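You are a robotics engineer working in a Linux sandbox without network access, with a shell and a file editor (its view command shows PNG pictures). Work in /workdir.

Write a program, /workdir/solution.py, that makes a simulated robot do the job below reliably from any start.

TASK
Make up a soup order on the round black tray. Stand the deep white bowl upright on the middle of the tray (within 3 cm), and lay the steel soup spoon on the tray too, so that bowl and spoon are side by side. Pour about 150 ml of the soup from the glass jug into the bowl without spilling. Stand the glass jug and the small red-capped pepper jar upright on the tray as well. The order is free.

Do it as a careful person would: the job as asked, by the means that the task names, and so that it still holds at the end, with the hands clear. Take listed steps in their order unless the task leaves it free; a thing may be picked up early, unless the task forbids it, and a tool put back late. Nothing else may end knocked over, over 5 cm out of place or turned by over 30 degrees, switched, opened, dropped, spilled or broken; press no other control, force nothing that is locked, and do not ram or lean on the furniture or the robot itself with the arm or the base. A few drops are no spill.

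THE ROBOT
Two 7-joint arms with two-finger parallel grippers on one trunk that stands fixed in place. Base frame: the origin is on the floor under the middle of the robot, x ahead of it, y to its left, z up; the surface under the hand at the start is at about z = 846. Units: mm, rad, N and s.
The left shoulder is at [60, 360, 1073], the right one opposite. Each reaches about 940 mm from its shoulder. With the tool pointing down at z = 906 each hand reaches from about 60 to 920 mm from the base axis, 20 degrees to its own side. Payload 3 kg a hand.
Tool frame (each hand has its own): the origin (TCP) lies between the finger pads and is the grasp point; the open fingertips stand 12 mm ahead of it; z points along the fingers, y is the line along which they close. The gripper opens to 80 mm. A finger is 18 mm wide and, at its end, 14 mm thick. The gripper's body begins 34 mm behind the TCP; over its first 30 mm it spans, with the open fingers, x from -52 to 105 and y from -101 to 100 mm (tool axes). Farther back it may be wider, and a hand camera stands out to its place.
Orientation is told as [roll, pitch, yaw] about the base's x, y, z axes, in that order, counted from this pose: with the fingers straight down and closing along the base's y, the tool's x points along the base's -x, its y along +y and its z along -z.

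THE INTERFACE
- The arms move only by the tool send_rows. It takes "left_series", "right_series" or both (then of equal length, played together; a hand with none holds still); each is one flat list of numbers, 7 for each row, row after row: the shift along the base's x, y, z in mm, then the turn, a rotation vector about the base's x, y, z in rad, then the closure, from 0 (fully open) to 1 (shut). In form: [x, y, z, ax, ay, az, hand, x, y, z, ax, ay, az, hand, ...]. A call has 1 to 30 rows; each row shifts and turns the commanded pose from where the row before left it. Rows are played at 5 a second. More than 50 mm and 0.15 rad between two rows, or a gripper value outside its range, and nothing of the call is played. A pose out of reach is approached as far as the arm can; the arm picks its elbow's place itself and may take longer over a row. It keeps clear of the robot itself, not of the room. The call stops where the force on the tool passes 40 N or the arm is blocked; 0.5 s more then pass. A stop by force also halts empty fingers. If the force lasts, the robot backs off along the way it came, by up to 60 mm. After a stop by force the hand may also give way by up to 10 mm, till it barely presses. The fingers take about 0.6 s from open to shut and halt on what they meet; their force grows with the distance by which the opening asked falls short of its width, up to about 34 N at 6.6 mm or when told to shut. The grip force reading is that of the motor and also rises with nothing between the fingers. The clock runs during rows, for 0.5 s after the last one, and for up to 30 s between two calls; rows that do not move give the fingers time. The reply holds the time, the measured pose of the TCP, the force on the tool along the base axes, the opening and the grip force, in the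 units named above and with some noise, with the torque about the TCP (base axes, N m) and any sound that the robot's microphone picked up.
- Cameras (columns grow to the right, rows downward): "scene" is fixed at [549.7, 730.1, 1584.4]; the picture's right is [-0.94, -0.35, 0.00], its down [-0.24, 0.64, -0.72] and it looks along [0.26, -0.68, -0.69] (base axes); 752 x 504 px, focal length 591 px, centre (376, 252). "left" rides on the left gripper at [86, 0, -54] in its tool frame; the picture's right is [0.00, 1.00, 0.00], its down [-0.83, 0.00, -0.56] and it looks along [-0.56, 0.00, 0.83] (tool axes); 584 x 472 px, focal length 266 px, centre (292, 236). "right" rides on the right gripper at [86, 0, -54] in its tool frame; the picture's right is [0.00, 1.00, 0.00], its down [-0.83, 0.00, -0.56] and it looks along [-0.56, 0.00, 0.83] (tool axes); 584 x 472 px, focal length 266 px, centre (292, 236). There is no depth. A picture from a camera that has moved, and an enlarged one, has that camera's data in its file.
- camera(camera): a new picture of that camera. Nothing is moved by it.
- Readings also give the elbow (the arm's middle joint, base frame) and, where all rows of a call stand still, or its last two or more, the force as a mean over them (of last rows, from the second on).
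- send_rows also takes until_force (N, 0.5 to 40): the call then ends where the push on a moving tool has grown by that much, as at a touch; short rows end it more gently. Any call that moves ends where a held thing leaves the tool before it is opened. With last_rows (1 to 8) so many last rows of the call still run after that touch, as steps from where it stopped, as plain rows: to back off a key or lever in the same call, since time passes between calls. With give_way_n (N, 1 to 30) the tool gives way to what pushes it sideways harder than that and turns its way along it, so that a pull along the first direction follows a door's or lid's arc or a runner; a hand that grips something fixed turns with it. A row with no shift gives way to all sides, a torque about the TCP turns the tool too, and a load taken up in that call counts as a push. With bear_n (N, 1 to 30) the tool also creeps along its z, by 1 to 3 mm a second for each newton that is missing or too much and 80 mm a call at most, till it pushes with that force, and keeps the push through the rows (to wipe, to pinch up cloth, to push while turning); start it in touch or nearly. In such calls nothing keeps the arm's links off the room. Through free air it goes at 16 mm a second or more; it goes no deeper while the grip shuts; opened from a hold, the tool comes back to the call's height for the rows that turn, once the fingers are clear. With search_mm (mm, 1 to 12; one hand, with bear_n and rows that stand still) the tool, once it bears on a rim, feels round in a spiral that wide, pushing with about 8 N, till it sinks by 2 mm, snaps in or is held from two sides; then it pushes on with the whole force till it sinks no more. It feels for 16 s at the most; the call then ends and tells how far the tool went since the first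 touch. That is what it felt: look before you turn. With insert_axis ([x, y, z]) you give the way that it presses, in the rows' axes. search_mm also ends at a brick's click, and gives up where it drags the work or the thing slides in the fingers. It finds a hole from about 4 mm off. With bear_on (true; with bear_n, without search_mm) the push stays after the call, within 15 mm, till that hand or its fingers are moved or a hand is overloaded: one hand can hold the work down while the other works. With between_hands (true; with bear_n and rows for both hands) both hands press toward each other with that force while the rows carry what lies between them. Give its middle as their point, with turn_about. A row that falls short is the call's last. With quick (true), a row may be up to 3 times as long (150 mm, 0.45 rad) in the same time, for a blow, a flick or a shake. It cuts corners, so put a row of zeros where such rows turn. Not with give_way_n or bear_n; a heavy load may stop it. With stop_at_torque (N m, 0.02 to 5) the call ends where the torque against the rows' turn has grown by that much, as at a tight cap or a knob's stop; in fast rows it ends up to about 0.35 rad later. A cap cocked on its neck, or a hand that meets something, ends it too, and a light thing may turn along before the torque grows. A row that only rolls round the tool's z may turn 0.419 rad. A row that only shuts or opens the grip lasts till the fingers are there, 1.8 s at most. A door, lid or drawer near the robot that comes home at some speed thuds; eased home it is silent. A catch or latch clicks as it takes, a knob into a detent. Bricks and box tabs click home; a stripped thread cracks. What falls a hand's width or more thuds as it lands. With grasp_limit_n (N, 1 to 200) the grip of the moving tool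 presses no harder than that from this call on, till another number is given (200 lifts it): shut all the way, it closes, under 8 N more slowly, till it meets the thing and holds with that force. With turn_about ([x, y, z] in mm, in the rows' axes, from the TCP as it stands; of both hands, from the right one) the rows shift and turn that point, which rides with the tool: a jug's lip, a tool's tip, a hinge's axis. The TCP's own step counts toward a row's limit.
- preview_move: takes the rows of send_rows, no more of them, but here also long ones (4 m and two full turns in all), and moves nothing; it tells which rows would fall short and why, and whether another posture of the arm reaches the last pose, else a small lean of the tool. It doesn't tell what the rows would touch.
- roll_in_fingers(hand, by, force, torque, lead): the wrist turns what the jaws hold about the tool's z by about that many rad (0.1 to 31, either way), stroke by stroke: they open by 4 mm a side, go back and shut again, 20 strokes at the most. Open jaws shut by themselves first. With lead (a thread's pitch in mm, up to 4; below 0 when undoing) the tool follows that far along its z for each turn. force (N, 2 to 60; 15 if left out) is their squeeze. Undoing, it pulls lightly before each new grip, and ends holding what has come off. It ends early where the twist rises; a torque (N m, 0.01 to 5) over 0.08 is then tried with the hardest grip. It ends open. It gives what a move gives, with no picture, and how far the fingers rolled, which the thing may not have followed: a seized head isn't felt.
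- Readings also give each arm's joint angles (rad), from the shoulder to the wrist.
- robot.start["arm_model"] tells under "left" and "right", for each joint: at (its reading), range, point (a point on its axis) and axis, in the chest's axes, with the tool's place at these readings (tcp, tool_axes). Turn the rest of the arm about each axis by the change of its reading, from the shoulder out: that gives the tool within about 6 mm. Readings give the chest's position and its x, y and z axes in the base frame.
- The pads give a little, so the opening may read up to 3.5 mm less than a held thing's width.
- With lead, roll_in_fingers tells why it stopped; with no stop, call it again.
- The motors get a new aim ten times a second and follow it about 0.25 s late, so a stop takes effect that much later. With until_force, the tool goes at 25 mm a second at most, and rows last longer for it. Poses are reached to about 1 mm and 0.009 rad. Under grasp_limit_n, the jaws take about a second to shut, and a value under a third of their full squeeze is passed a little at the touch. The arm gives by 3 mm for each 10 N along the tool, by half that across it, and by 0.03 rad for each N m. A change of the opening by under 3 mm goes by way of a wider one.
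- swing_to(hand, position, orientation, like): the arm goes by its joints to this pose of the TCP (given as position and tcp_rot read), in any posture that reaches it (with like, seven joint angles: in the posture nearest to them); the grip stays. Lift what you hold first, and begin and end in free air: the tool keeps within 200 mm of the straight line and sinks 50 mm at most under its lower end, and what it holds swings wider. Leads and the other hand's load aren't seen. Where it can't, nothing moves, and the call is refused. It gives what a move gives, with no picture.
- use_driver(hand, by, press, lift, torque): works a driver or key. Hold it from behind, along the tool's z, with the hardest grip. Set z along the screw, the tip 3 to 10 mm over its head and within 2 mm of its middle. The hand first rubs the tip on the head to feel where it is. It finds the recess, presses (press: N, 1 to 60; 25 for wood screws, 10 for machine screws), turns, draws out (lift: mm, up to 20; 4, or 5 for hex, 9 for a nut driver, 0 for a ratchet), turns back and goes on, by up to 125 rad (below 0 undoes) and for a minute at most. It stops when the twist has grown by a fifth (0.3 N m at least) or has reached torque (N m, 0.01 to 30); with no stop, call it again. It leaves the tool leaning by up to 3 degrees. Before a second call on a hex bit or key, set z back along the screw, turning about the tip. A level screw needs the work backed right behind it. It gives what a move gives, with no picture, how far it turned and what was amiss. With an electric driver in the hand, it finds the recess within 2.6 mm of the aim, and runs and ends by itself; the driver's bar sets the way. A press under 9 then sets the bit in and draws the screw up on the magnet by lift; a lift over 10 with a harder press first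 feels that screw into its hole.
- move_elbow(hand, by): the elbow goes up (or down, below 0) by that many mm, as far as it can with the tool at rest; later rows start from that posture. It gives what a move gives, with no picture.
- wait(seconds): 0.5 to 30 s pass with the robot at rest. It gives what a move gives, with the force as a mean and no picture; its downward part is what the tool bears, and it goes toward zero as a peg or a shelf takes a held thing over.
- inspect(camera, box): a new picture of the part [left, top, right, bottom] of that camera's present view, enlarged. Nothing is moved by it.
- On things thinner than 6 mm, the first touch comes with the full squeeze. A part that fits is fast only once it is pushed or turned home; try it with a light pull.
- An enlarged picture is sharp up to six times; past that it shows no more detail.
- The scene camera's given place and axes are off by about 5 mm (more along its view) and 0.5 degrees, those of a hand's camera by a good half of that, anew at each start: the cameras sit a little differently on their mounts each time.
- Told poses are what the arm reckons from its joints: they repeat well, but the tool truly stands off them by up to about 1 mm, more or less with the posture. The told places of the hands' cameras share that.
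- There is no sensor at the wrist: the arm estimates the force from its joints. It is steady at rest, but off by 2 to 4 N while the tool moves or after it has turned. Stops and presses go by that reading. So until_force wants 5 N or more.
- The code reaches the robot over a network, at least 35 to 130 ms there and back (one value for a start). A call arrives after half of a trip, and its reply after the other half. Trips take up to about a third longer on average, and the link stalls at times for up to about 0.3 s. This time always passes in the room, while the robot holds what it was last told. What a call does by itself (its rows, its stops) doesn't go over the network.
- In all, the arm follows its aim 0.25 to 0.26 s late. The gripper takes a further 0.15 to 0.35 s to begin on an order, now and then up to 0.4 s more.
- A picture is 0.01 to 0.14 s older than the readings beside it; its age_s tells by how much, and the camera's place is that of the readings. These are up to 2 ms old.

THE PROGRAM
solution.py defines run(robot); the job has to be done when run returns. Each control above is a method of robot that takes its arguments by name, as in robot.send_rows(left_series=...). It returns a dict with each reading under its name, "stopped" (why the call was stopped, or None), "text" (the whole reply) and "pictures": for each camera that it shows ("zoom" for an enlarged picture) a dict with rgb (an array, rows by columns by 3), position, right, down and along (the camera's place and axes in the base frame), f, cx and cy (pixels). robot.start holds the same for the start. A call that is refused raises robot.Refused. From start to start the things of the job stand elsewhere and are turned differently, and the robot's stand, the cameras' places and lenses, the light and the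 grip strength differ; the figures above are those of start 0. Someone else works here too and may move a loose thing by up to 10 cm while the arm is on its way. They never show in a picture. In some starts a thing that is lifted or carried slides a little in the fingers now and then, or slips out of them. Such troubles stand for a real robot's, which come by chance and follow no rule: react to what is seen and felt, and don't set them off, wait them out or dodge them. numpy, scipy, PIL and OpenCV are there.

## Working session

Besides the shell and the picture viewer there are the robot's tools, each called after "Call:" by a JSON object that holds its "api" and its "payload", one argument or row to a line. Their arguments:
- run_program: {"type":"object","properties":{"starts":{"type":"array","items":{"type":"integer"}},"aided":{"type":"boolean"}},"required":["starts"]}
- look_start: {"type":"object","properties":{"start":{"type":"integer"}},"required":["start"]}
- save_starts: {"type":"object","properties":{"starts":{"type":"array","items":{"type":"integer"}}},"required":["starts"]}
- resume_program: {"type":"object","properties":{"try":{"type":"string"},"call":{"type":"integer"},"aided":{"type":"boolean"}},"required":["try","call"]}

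Start 0 reads:
t: 0.0
left_position: [539.8, 319.8, 1207.1]
left_tcp_rot: [0.0, 0.0, 0.0]
left_force: [0.0, 0.0, 0.0]
left_moment: [0.0, 0.0, 0.0]
left_gripper_width: 79.9
left_grip_force: 0.1
left_joint angles: [-0.005, -0.253, 0.079, 1.998, 0.019, 1.396, 0.066]
left_elbow: [60.9, 354.0, 1400.2]
right_position: [612.9, -262.0, 1194.2]
right_tcp_rot: [0.0, 0.0, 0.0]
right_force: [0.0, 0.0, 0.0]
right_moment: [0.0, 0.0, 0.0]
right_gripper_width: 79.9
right_grip_force: 0.1
right_joint angles: [0.093, -0.005, 0.084, 1.758, 0.0, 1.389, 0.175]
right_elbow: [139.9, -345.9, 1389.1]
chest position: [0.0, -0.2, 1072.9]
chest axes: [[1.0, -0.0002, 0.0], [0.0002, 1.0, 0.0], [0.0, 0.0, 1.0]]
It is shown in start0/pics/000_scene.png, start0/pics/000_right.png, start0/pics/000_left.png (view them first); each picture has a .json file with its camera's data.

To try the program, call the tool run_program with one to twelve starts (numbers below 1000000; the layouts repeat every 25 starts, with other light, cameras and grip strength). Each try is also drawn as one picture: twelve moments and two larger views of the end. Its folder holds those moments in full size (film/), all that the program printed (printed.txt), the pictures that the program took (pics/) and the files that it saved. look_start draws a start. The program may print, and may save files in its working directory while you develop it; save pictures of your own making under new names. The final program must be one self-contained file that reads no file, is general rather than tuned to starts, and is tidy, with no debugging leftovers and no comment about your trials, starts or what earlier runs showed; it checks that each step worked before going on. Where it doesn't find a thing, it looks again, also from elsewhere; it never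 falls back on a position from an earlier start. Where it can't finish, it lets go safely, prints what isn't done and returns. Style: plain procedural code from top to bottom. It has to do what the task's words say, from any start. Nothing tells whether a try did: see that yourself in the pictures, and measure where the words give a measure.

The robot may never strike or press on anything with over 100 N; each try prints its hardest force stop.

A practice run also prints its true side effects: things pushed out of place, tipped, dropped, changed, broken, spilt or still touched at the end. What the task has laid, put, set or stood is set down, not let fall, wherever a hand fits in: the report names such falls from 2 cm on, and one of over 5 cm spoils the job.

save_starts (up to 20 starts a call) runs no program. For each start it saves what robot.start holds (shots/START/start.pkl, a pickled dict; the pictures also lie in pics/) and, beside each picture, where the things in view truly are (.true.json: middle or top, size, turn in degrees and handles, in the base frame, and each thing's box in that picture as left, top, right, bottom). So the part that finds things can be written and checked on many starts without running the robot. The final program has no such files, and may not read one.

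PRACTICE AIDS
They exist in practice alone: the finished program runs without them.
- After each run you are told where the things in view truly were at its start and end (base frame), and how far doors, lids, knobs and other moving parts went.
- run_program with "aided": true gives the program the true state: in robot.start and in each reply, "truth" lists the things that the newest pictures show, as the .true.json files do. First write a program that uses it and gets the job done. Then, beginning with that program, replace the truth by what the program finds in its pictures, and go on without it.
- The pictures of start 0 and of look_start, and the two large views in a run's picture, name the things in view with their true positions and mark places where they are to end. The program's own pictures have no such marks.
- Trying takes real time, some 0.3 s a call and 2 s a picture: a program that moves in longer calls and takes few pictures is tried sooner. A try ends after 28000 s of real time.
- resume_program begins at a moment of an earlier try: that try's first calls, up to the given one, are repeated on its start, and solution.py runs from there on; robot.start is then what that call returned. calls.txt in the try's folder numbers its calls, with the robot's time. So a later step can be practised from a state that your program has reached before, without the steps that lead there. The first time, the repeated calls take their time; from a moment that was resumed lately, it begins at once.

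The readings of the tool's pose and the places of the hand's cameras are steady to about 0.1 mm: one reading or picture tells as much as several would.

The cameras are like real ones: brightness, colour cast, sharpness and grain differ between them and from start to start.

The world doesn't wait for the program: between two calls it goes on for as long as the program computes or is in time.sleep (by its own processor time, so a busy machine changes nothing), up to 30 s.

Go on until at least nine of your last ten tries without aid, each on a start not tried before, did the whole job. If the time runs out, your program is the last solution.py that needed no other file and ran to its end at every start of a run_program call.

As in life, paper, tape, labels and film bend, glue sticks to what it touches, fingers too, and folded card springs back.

```bash
cd /workdir; ls -laR . | head -50; cat start0/pics/*.json; nproc; free -g; python3 -c "import cv2, scipy, numpy; print(cv2.__version__, scipy.__version__, numpy.__version__)"
```

```text
.:
total 16
drwxr-xr-x  4 agent agent 4096 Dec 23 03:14 .
drwxr-xr-x 22 root  root  4096 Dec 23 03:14 ..
drwxr-xr-x  2 agent agent 4096 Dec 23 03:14 pics
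drwxr-xr-x  3 agent agent 4096 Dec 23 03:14 start0

./pics:
total 8
drwxr-xr-x 2 agent agent 4096 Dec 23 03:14 .
drwxr-xr-x 4 agent agent 4096 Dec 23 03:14 ..

./start0:
total 12
drwxr-xr-x 3 agent agent 4096 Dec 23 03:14 .
drwxr-xr-x 4 agent agent 4096 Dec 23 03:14 ..
drwxr-xr-x 2 agent agent 4096 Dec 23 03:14 pics

./start0/pics:
total 1320
drwxr-xr-x 2 agent agent   4096 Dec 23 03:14 .
drwxr-xr-x 3 agent agent   4096 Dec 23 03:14 ..
-rw-r--r-- 1 agent agent    192 Jan  1  1970 000_left.json
-rw-r--r-- 1 agent agent 356450 Jan  1  1970 000_left.png
-rw-r--r-- 1 agent agent    193 Jan  1  1970 000_right.json
-rw-r--r-- 1 agent agent 363337 Jan  1  1970 000_right.png
-rw-r--r-- 1 agent agent    196 Jan  1  1970 000_scene.json
-rw-r--r-- 1 agent agent 605662 Jan  1  1970 000_scene.png
{"position": [453.7, 320.8, 1261.0], "right": [-0.0005, 1.0, 0.0012], "down": [0.8265, -0.0001, 0.563], "along": [0.563, 0.0013, -0.8265], "f": 266.2, "cx": 292.0, "cy": 236.0, "age_s": 0.022}{"position": [527.1, -262.3, 1248.9], "right": [-0.0012, 1.0, 0.001], "down": [0.8263, 0.0005, 0.5633], "along": [0.5632, 0.0015, -0.8263], "f": 266.2, "cx": 292.0, "cy": 236.0, "age_s": 0.033}{"position": [549.7, 730.1, 1584.4], "right": [-0.9352, -0.3541, 0.0], "down": [-0.244, 0.6445, -0.7247], "along": [0.2566, -0.6777, -0.6891], "f": 591.1, "cx": 376.0, "cy": 252.0, "age_s": 0.022}2
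               total        used        free      shared  buff/cache   available
Mem:               3           0           3           0           0           3
Swap:              0           0           0
4.12.0 1.16.1 2.3.5
```

View /workdir/start0/pics/000_scene.png

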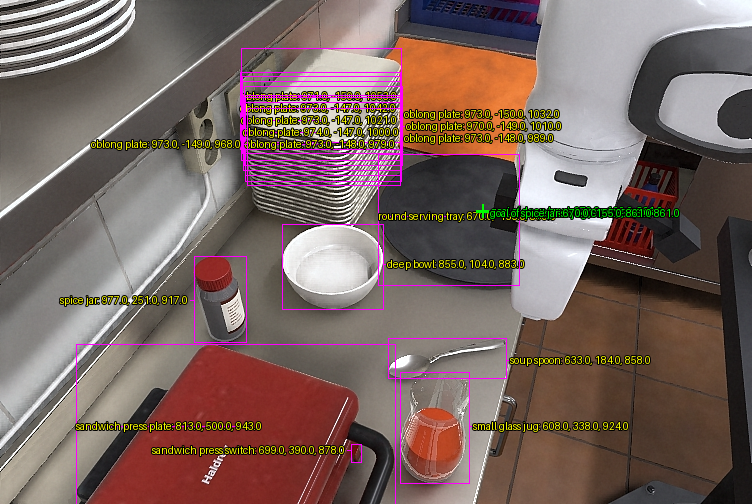

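View /workdir/start0/pics/000_right.png

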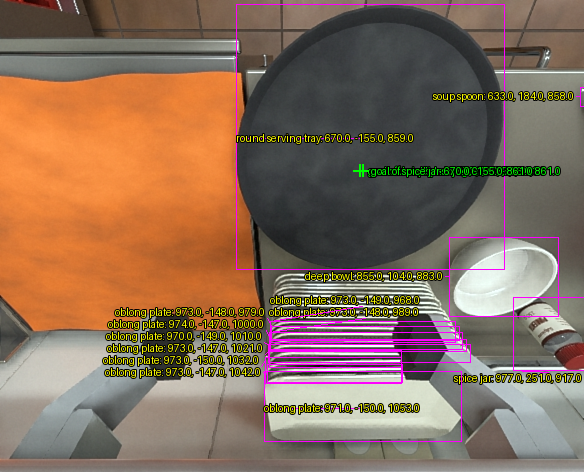

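View /workdir/start0/pics/000_left.png

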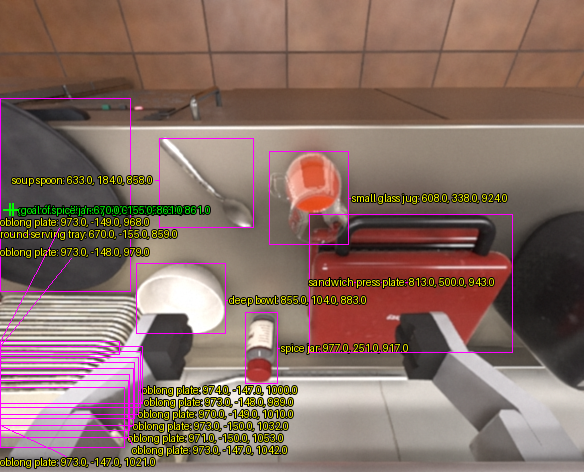

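Call:
{"api": "save_starts", "payload": {
  "starts": [0,1,2,3,4,5,6,7,8,9,10,11,12,13,14,15,16,17,18,19]
}}

```text
shots/0: start.pkl, pics/000_scene.true.json, pics/000_right.true.json, pics/000_left.true.json
shots/1: start.pkl, pics/000_scene.true.json, pics/000_right.true.json, pics/000_left.true.json
shots/2: start.pkl, pics/000_scene.true.json, pics/000_right.true.json, pics/000_left.true.json
shots/3: start.pkl, pics/000_scene.true.json, pics/000_right.true.json, pics/000_left.true.json
shots/4: start.pkl, pics/000_scene.true.json, pics/000_right.true.json, pics/000_left.true.json
shots/5: start.pkl, pics/000_scene.true.json, pics/000_right.true.json, pics/000_left.true.json
shots/6: start.pkl, pics/000_scene.true.json, pics/000_right.true.json, pics/000_left.true.json
shots/7: start.pkl, pics/000_scene.true.json, pics/000_right.true.json, pics/000_left.true.json
shots/8: start.pkl, pics/000_scene.true.json, pics/000_right.true.json, pics/000_left.true.json
shots/9: start.pkl, pics/000_scene.true.json, pics/000_right.true.json, pics/000_left.true.json
shots/10: start.pkl, pics/000_scene.true.json, pics/000_right.true.json, pics/000_left.true.json
shots/11: start.pkl, pics/000_scene.true.json, pics/000_right.true.json, pics/000_left.true.json
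shots/12: start.pkl, pics/000_scene.true.json, pics/000_right.true.json, pics/000_left.true.json
shots/13: start.pkl, pics/000_scene.true.json, pics/000_right.true.json, pics/000_left.true.json
shots/14: start.pkl, pics/000_scene.true.json, pics/000_right.true.json, pics/000_left.true.json
shots/15: start.pkl, pics/000_scene.true.json, pics/000_right.true.json, pics/000_left.true.json
shots/16: start.pkl, pics/000_scene.true.json, pics/000_right.true.json, pics/000_left.true.json
shots/17: start.pkl, pics/000_scene.true.json, pics/000_right.true.json, pics/000_left.true.json
shots/18: start.pkl, pics/000_scene.true.json, pics/000_right.true.json, pics/000_left.true.json
shots/19: start.pkl, pics/000_scene.true.json, pics/000_right.true.json, pics/000_left.true.json
```

Call:
{"api": "save_starts", "payload": {
  "starts": [20,21,22,23,24]
}}

```text
shots/20: start.pkl, pics/000_scene.true.json, pics/000_right.true.json, pics/000_left.true.json
shots/21: start.pkl, pics/000_scene.true.json, pics/000_right.true.json, pics/000_left.true.json
shots/22: start.pkl, pics/000_scene.true.json, pics/000_right.true.json, pics/000_left.true.json
shots/23: start.pkl, pics/000_scene.true.json, pics/000_right.true.json, pics/000_left.true.json
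shots/24: start.pkl, pics/000_scene.true.json, pics/000_right.true.json, pics/000_left.true.json
```

```bash
cd /workdir; ls -R shots/0; cat shots/0/pics/000_scene.true.json; echo; python3 -c "
import pickle
d=pickle.load(open('shots/0/start.pkl','rb'))
for k,v in d.items():
    if k!='pictures': print(k, v)
print({k:(v if k!='rgb' else v.shape) for k,v in d['pictures']['scene'].items()})
"
```

```text
shots/0:
pics
start.pkl

shots/0/pics:
000_left.json
000_left.png
000_left.true.json
000_right.json
000_right.png
000_right.true.json
000_scene.json
000_scene.png
000_scene.true.json
{"time_s": 0.0, "things": [{"name": "deep bowl", "centre": [855.0, 104.0, 883.0], "size": [170.0, 170.0, 66.0], "yaw": -90.0, "tilt": 0, "foot_top_z": [850.0, 916.0], "box": [282, 224, 383, 309]}, {"name": "round serving tray", "centre": [670.0, -155.0, 859.0], "size": [385.0, 375.0, 18.0], "yaw": -90.0, "tilt": 0, "foot_top_z": [850.0, 868.0], "box": [378, 154, 519, 285]}, {"name": "soup spoon", "centre": [633.0, 184.0, 858.0], "size": [194.0, 38.0, 16.0], "yaw": 40.0, "tilt": 0, "foot_top_z": [850.0, 866.0], "box": [388, 338, 506, 378]}, {"name": "small glass jug", "centre": [608.0, 338.0, 924.0], "size": [106.0, 84.0, 148.0], "yaw": -112.0, "tilt": 0, "foot_top_z": [850.0, 998.0], "box": [400, 372, 469, 483]}, {"name": "spice jar", "centre": [977.0, 251.0, 917.0], "size": [60.0, 60.0, 135.0], "yaw": -20.0, "tilt": 0, "foot_top_z": [850.0, 985.0], "box": [194, 256, 246, 342]}, {"name": "sandwich press switch", "centre": [699.0, 390.0, 878.0], "handles": [[697.0, 390.0, 871.0]], "moves": "turns", "axis": [0.0, -1.0, 0.0], "pivot": [701.0, 390.0, 878.0], "now": -7.0, "shut_open": [-7.0, 7.0], "box": [351, 444, 361, 462]}, {"name": "oblong plate", "centre": [971.0, -150.0, 1053.0], "size": [297.0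, 202.0, 28.0], "yaw": -89.0, "tilt": 0, "foot_top_z": [1038.0, 1067.0], "box": [241, 48, 401, 142]}, {"name": "oblong plate", "centre": [973.0, -147.0, 1042.0], "size": [297.0, 202.0, 28.0], "yaw": -89.0, "tilt": 0, "foot_top_z": [1028.0, 1057.0], "box": [240, 72, 400, 149]}, {"name": "oblong plate", "centre": [973.0, -150.0, 1032.0], "size": [297.0, 202.0, 28.0], "yaw": -89.0, "tilt": 0, "foot_top_z": [1017.0, 1046.0], "box": [242, 76, 400, 153]}, {"name": "oblong plate", "centre": [973.0, -147.0, 1021.0], "size": [297.0, 202.0, 28.0], "yaw": -91.0, "tilt": 0, "foot_top_z": [1007.0, 1035.0], "box": [241, 81, 401, 160]}, {"name": "oblong plate", "centre": [970.0, -149.0, 1010.0], "size": [297.0, 202.0, 28.0], "yaw": -91.0, "tilt": 0, "foot_top_z": [996.0, 1024.0], "box": [244, 86, 402, 165]}, {"name": "sandwich press plate", "centre": [813.0, 500.0, 943.0], "handles": [[653.0, 500.0, 935.0]], "moves": "turns", "axis": [0.0, 1.0, 0.0], "pivot": [954.0, 500.0, 921.0], "now": -0.0, "shut_open": [0.0, 100.0], "box": [76, 344, 395, 504]}, {"name": "oblong plate", "centre": [974.0, -147.0, 1000.0], "size": [297.0, 202.0, 28.0], "yaw": -91.0, "tilt": 0, "foot_top_z": [985.0, 1014.0], "box": [243, 95, 400, 170]}, {"name": "oblong plate", "centre": [973.0, -148.0, 989.0], "size": [297.0, 202.0, 28.0], "yaw": -91.0, "tilt": 0, "foot_top_z": [975.0, 1004.0], "box": [245, 97, 400, 175]}, {"name": "oblong plate", "centre": [973.0, -148.0, 979.0], "size": [297.0, 202.0, 28.0], "yaw": -91.0, "tilt": 0, "foot_top_z": [965.0, 993.0], "box": [245, 102, 401, 181]}, {"name": "oblong plate", "centre": [973.0, -149.0, 968.0], "size": [297.0, 202.0, 28.0], "yaw": -90.0, "tilt": 0, "foot_top_z": [954.0, 983.0], "box": [247, 108, 400, 185]}]}
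stopped None
text t: 0.0
left_position: [539.8, 319.8, 1207.1]
left_tcp_rot: [0.0, 0.0, 0.0]
left_force: [0.0, 0.0, 0.0]
left_moment: [0.0, 0.0, 0.0]
left_gripper_width: 79.9
left_grip_force: 0.1
left_joint angles: [-0.005, -0.253, 0.079, 1.998, 0.019, 1.396, 0.066]
left_elbow: [60.9, 354.0, 1400.2]
right_position: [612.9, -262.0, 1194.2]
right_tcp_rot: [0.0, 0.0, 0.0]
right_force: [0.0, 0.0, 0.0]
right_moment: [0.0, 0.0, 0.0]
right_gripper_width: 79.9
right_grip_force: 0.1
right_joint angles: [0.093, -0.005, 0.084, 1.758, 0.0, 1.389, 0.175]
right_elbow: [139.9, -345.9, 1389.1]
chest position: [0.0, -0.2, 1072.9]
chest axes: [[1.0, -0.0002, 0.0], [0.0002, 1.0, 0.0], [0.0, 0.0, 1.0]]
t 0.0
left_position [539.8, 319.8, 1207.1]
left_tcp_rot [0.0, 0.0, 0.0]
left_force [0.0, 0.0, 0.0]
left_moment [0.0, 0.0, 0.0]
left_gripper_width 79.9
left_grip_force 0.1
left_joint angles [-0.005, -0.253, 0.079, 1.998, 0.019, 1.396, 0.066]
left_elbow [60.9, 354.0, 1400.2]
right_position [612.9, -262.0, 1194.2]
right_tcp_rot [0.0, 0.0, 0.0]
right_force [0.0, 0.0, 0.0]
right_moment [0.0, 0.0, 0.0]
right_gripper_width 79.9
right_grip_force 0.1
right_joint angles [0.093, -0.005, 0.084, 1.758, 0.0, 1.389, 0.175]
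right_elbow [139.9, -345.9, 1389.1]
chest position [0.0, -0.2, 1072.9]
chest axes [[1.0, -0.0002, 0.0], [0.0002, 1.0, 0.0], [0.0, 0.0, 1.0]]
arm_model {'left': {'at': [-0.00541, -0.25325, 0.07819, 1.99805, 0.01972, 1.39661, 0.06685], 'range': [[-2.86234, 2.86234], [-1.72788, 1.72788], [-2.86234, 2.86234], [0.10472, 3.03687], [-2.86234, 2.86234], [-0.57596, 3.12414], [-3.64774, 2.07694]], 'point': [[60.0, 360.0, 0.0], [60.0, 360.0, 0.0], [-19.2, 359.6, 305.9], [60.5, 353.6, 326.5], [452.0, 325.7, 341.0], [452.0, 325.7, 341.0], [539.7, 319.9, 234.0]], 'axis': [[0.0, 0.0, -1.0], [-0.0054, 1.0, 0.0], [0.2505, 0.0013, -0.9681], [0.0702, 0.9973, 0.0195], [-0.9826, 0.0657, 0.1738], [0.0668, 0.9978, 0.0002], [0.0005, -0.0002, 1.0]], 'slides': [False, False, False, False, False, False, False], 'tcp': [539.7, 319.9, 134.0], 'tool_axes': [[-1.0, 0.0, 0.0005], [0.0, 1.0, 0.0002], [-0.0005, 0.0002, -1.0]]}, 'right': {'at': [0.09163, -0.00489, 0.08395, 1.75737, 0.00052, 1.38946, 0.17488], 'range': [[-2.86234, 2.86234], [-1.72788, 1.72788], [-2.86234, 2.86234], [0.10472, 3.03687], [-2.86234, 2.86234], [-0.57596, 3.12414], [-3.64774, 2.07694]], 'point': [[60.0, -360.0, 0.0], [60.0, -360.0, 0.0], [58.5, -360.1, 316.0], [139.7, -345.7, 316.4], [526.3, -277.1, 328.1], [526.3, -277.1, 328.1], [612.9, -261.8, 221.1]], 'axis': [[0.0, 0.0, 1.0], [-0.0915, 0.9958, 0.0], [-0.0048, -0.0004, 1.0], [-0.1747, 0.9846, -0.0004], [0.9684, 0.1718, -0.1808], [-0.1747, 0.9846, 0.0001], [-0.0004, 0.0, -1.0]], 'slides': [False, False, False, False, False, False, False], 'tcp': [612.8, -261.8, 121.1], 'tool_axes': [[-1.0, -0.0007, 0.0004], [-0.0007, 1.0, 0.0], [-0.0004, 0.0, -1.0]]}}
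{'position': array([ 549.7,  730.1, 1584.4]), 'right': array([-0.9352, -0.3541,  0.    ]), 'down': array([-0.244 ,  0.6445, -0.7247]), 'along': array([ 0.2566, -0.6777, -0.6891]), 'f': 591.1, 'cx': 376.0, 'cy': 252.0, 'age_s': 0.022, 'rgb': (504, 752, 3)}
```

```bash
cd /workdir; mkdir -p v; python3 -c "
import pickle, numpy as np, cv2
for cam in ['scene','left','right']:
  for j in range(3):
    ims=[]
    for i in range(j*9,j*9+9):
        if i<25:
            d=pickle.load(open(f'shots/{i}/start.pkl','rb'))
            im=cv2.resize(d['pictures'][cam]['rgb'][:,:,::-1],(640,430) if cam=='scene' else (584,472)).copy()
            cv2.putText(im,str(i),(10,30),0,1,(0,255,255),2)
        else: im=im*0
        ims.append(im)
    cv2.imwrite(f'v/{cam}{j}.png',np.vstack([np.hstack(ims[k*3:k*3+3]) for k in range(3)]))
"
```

```text
(no output)
```

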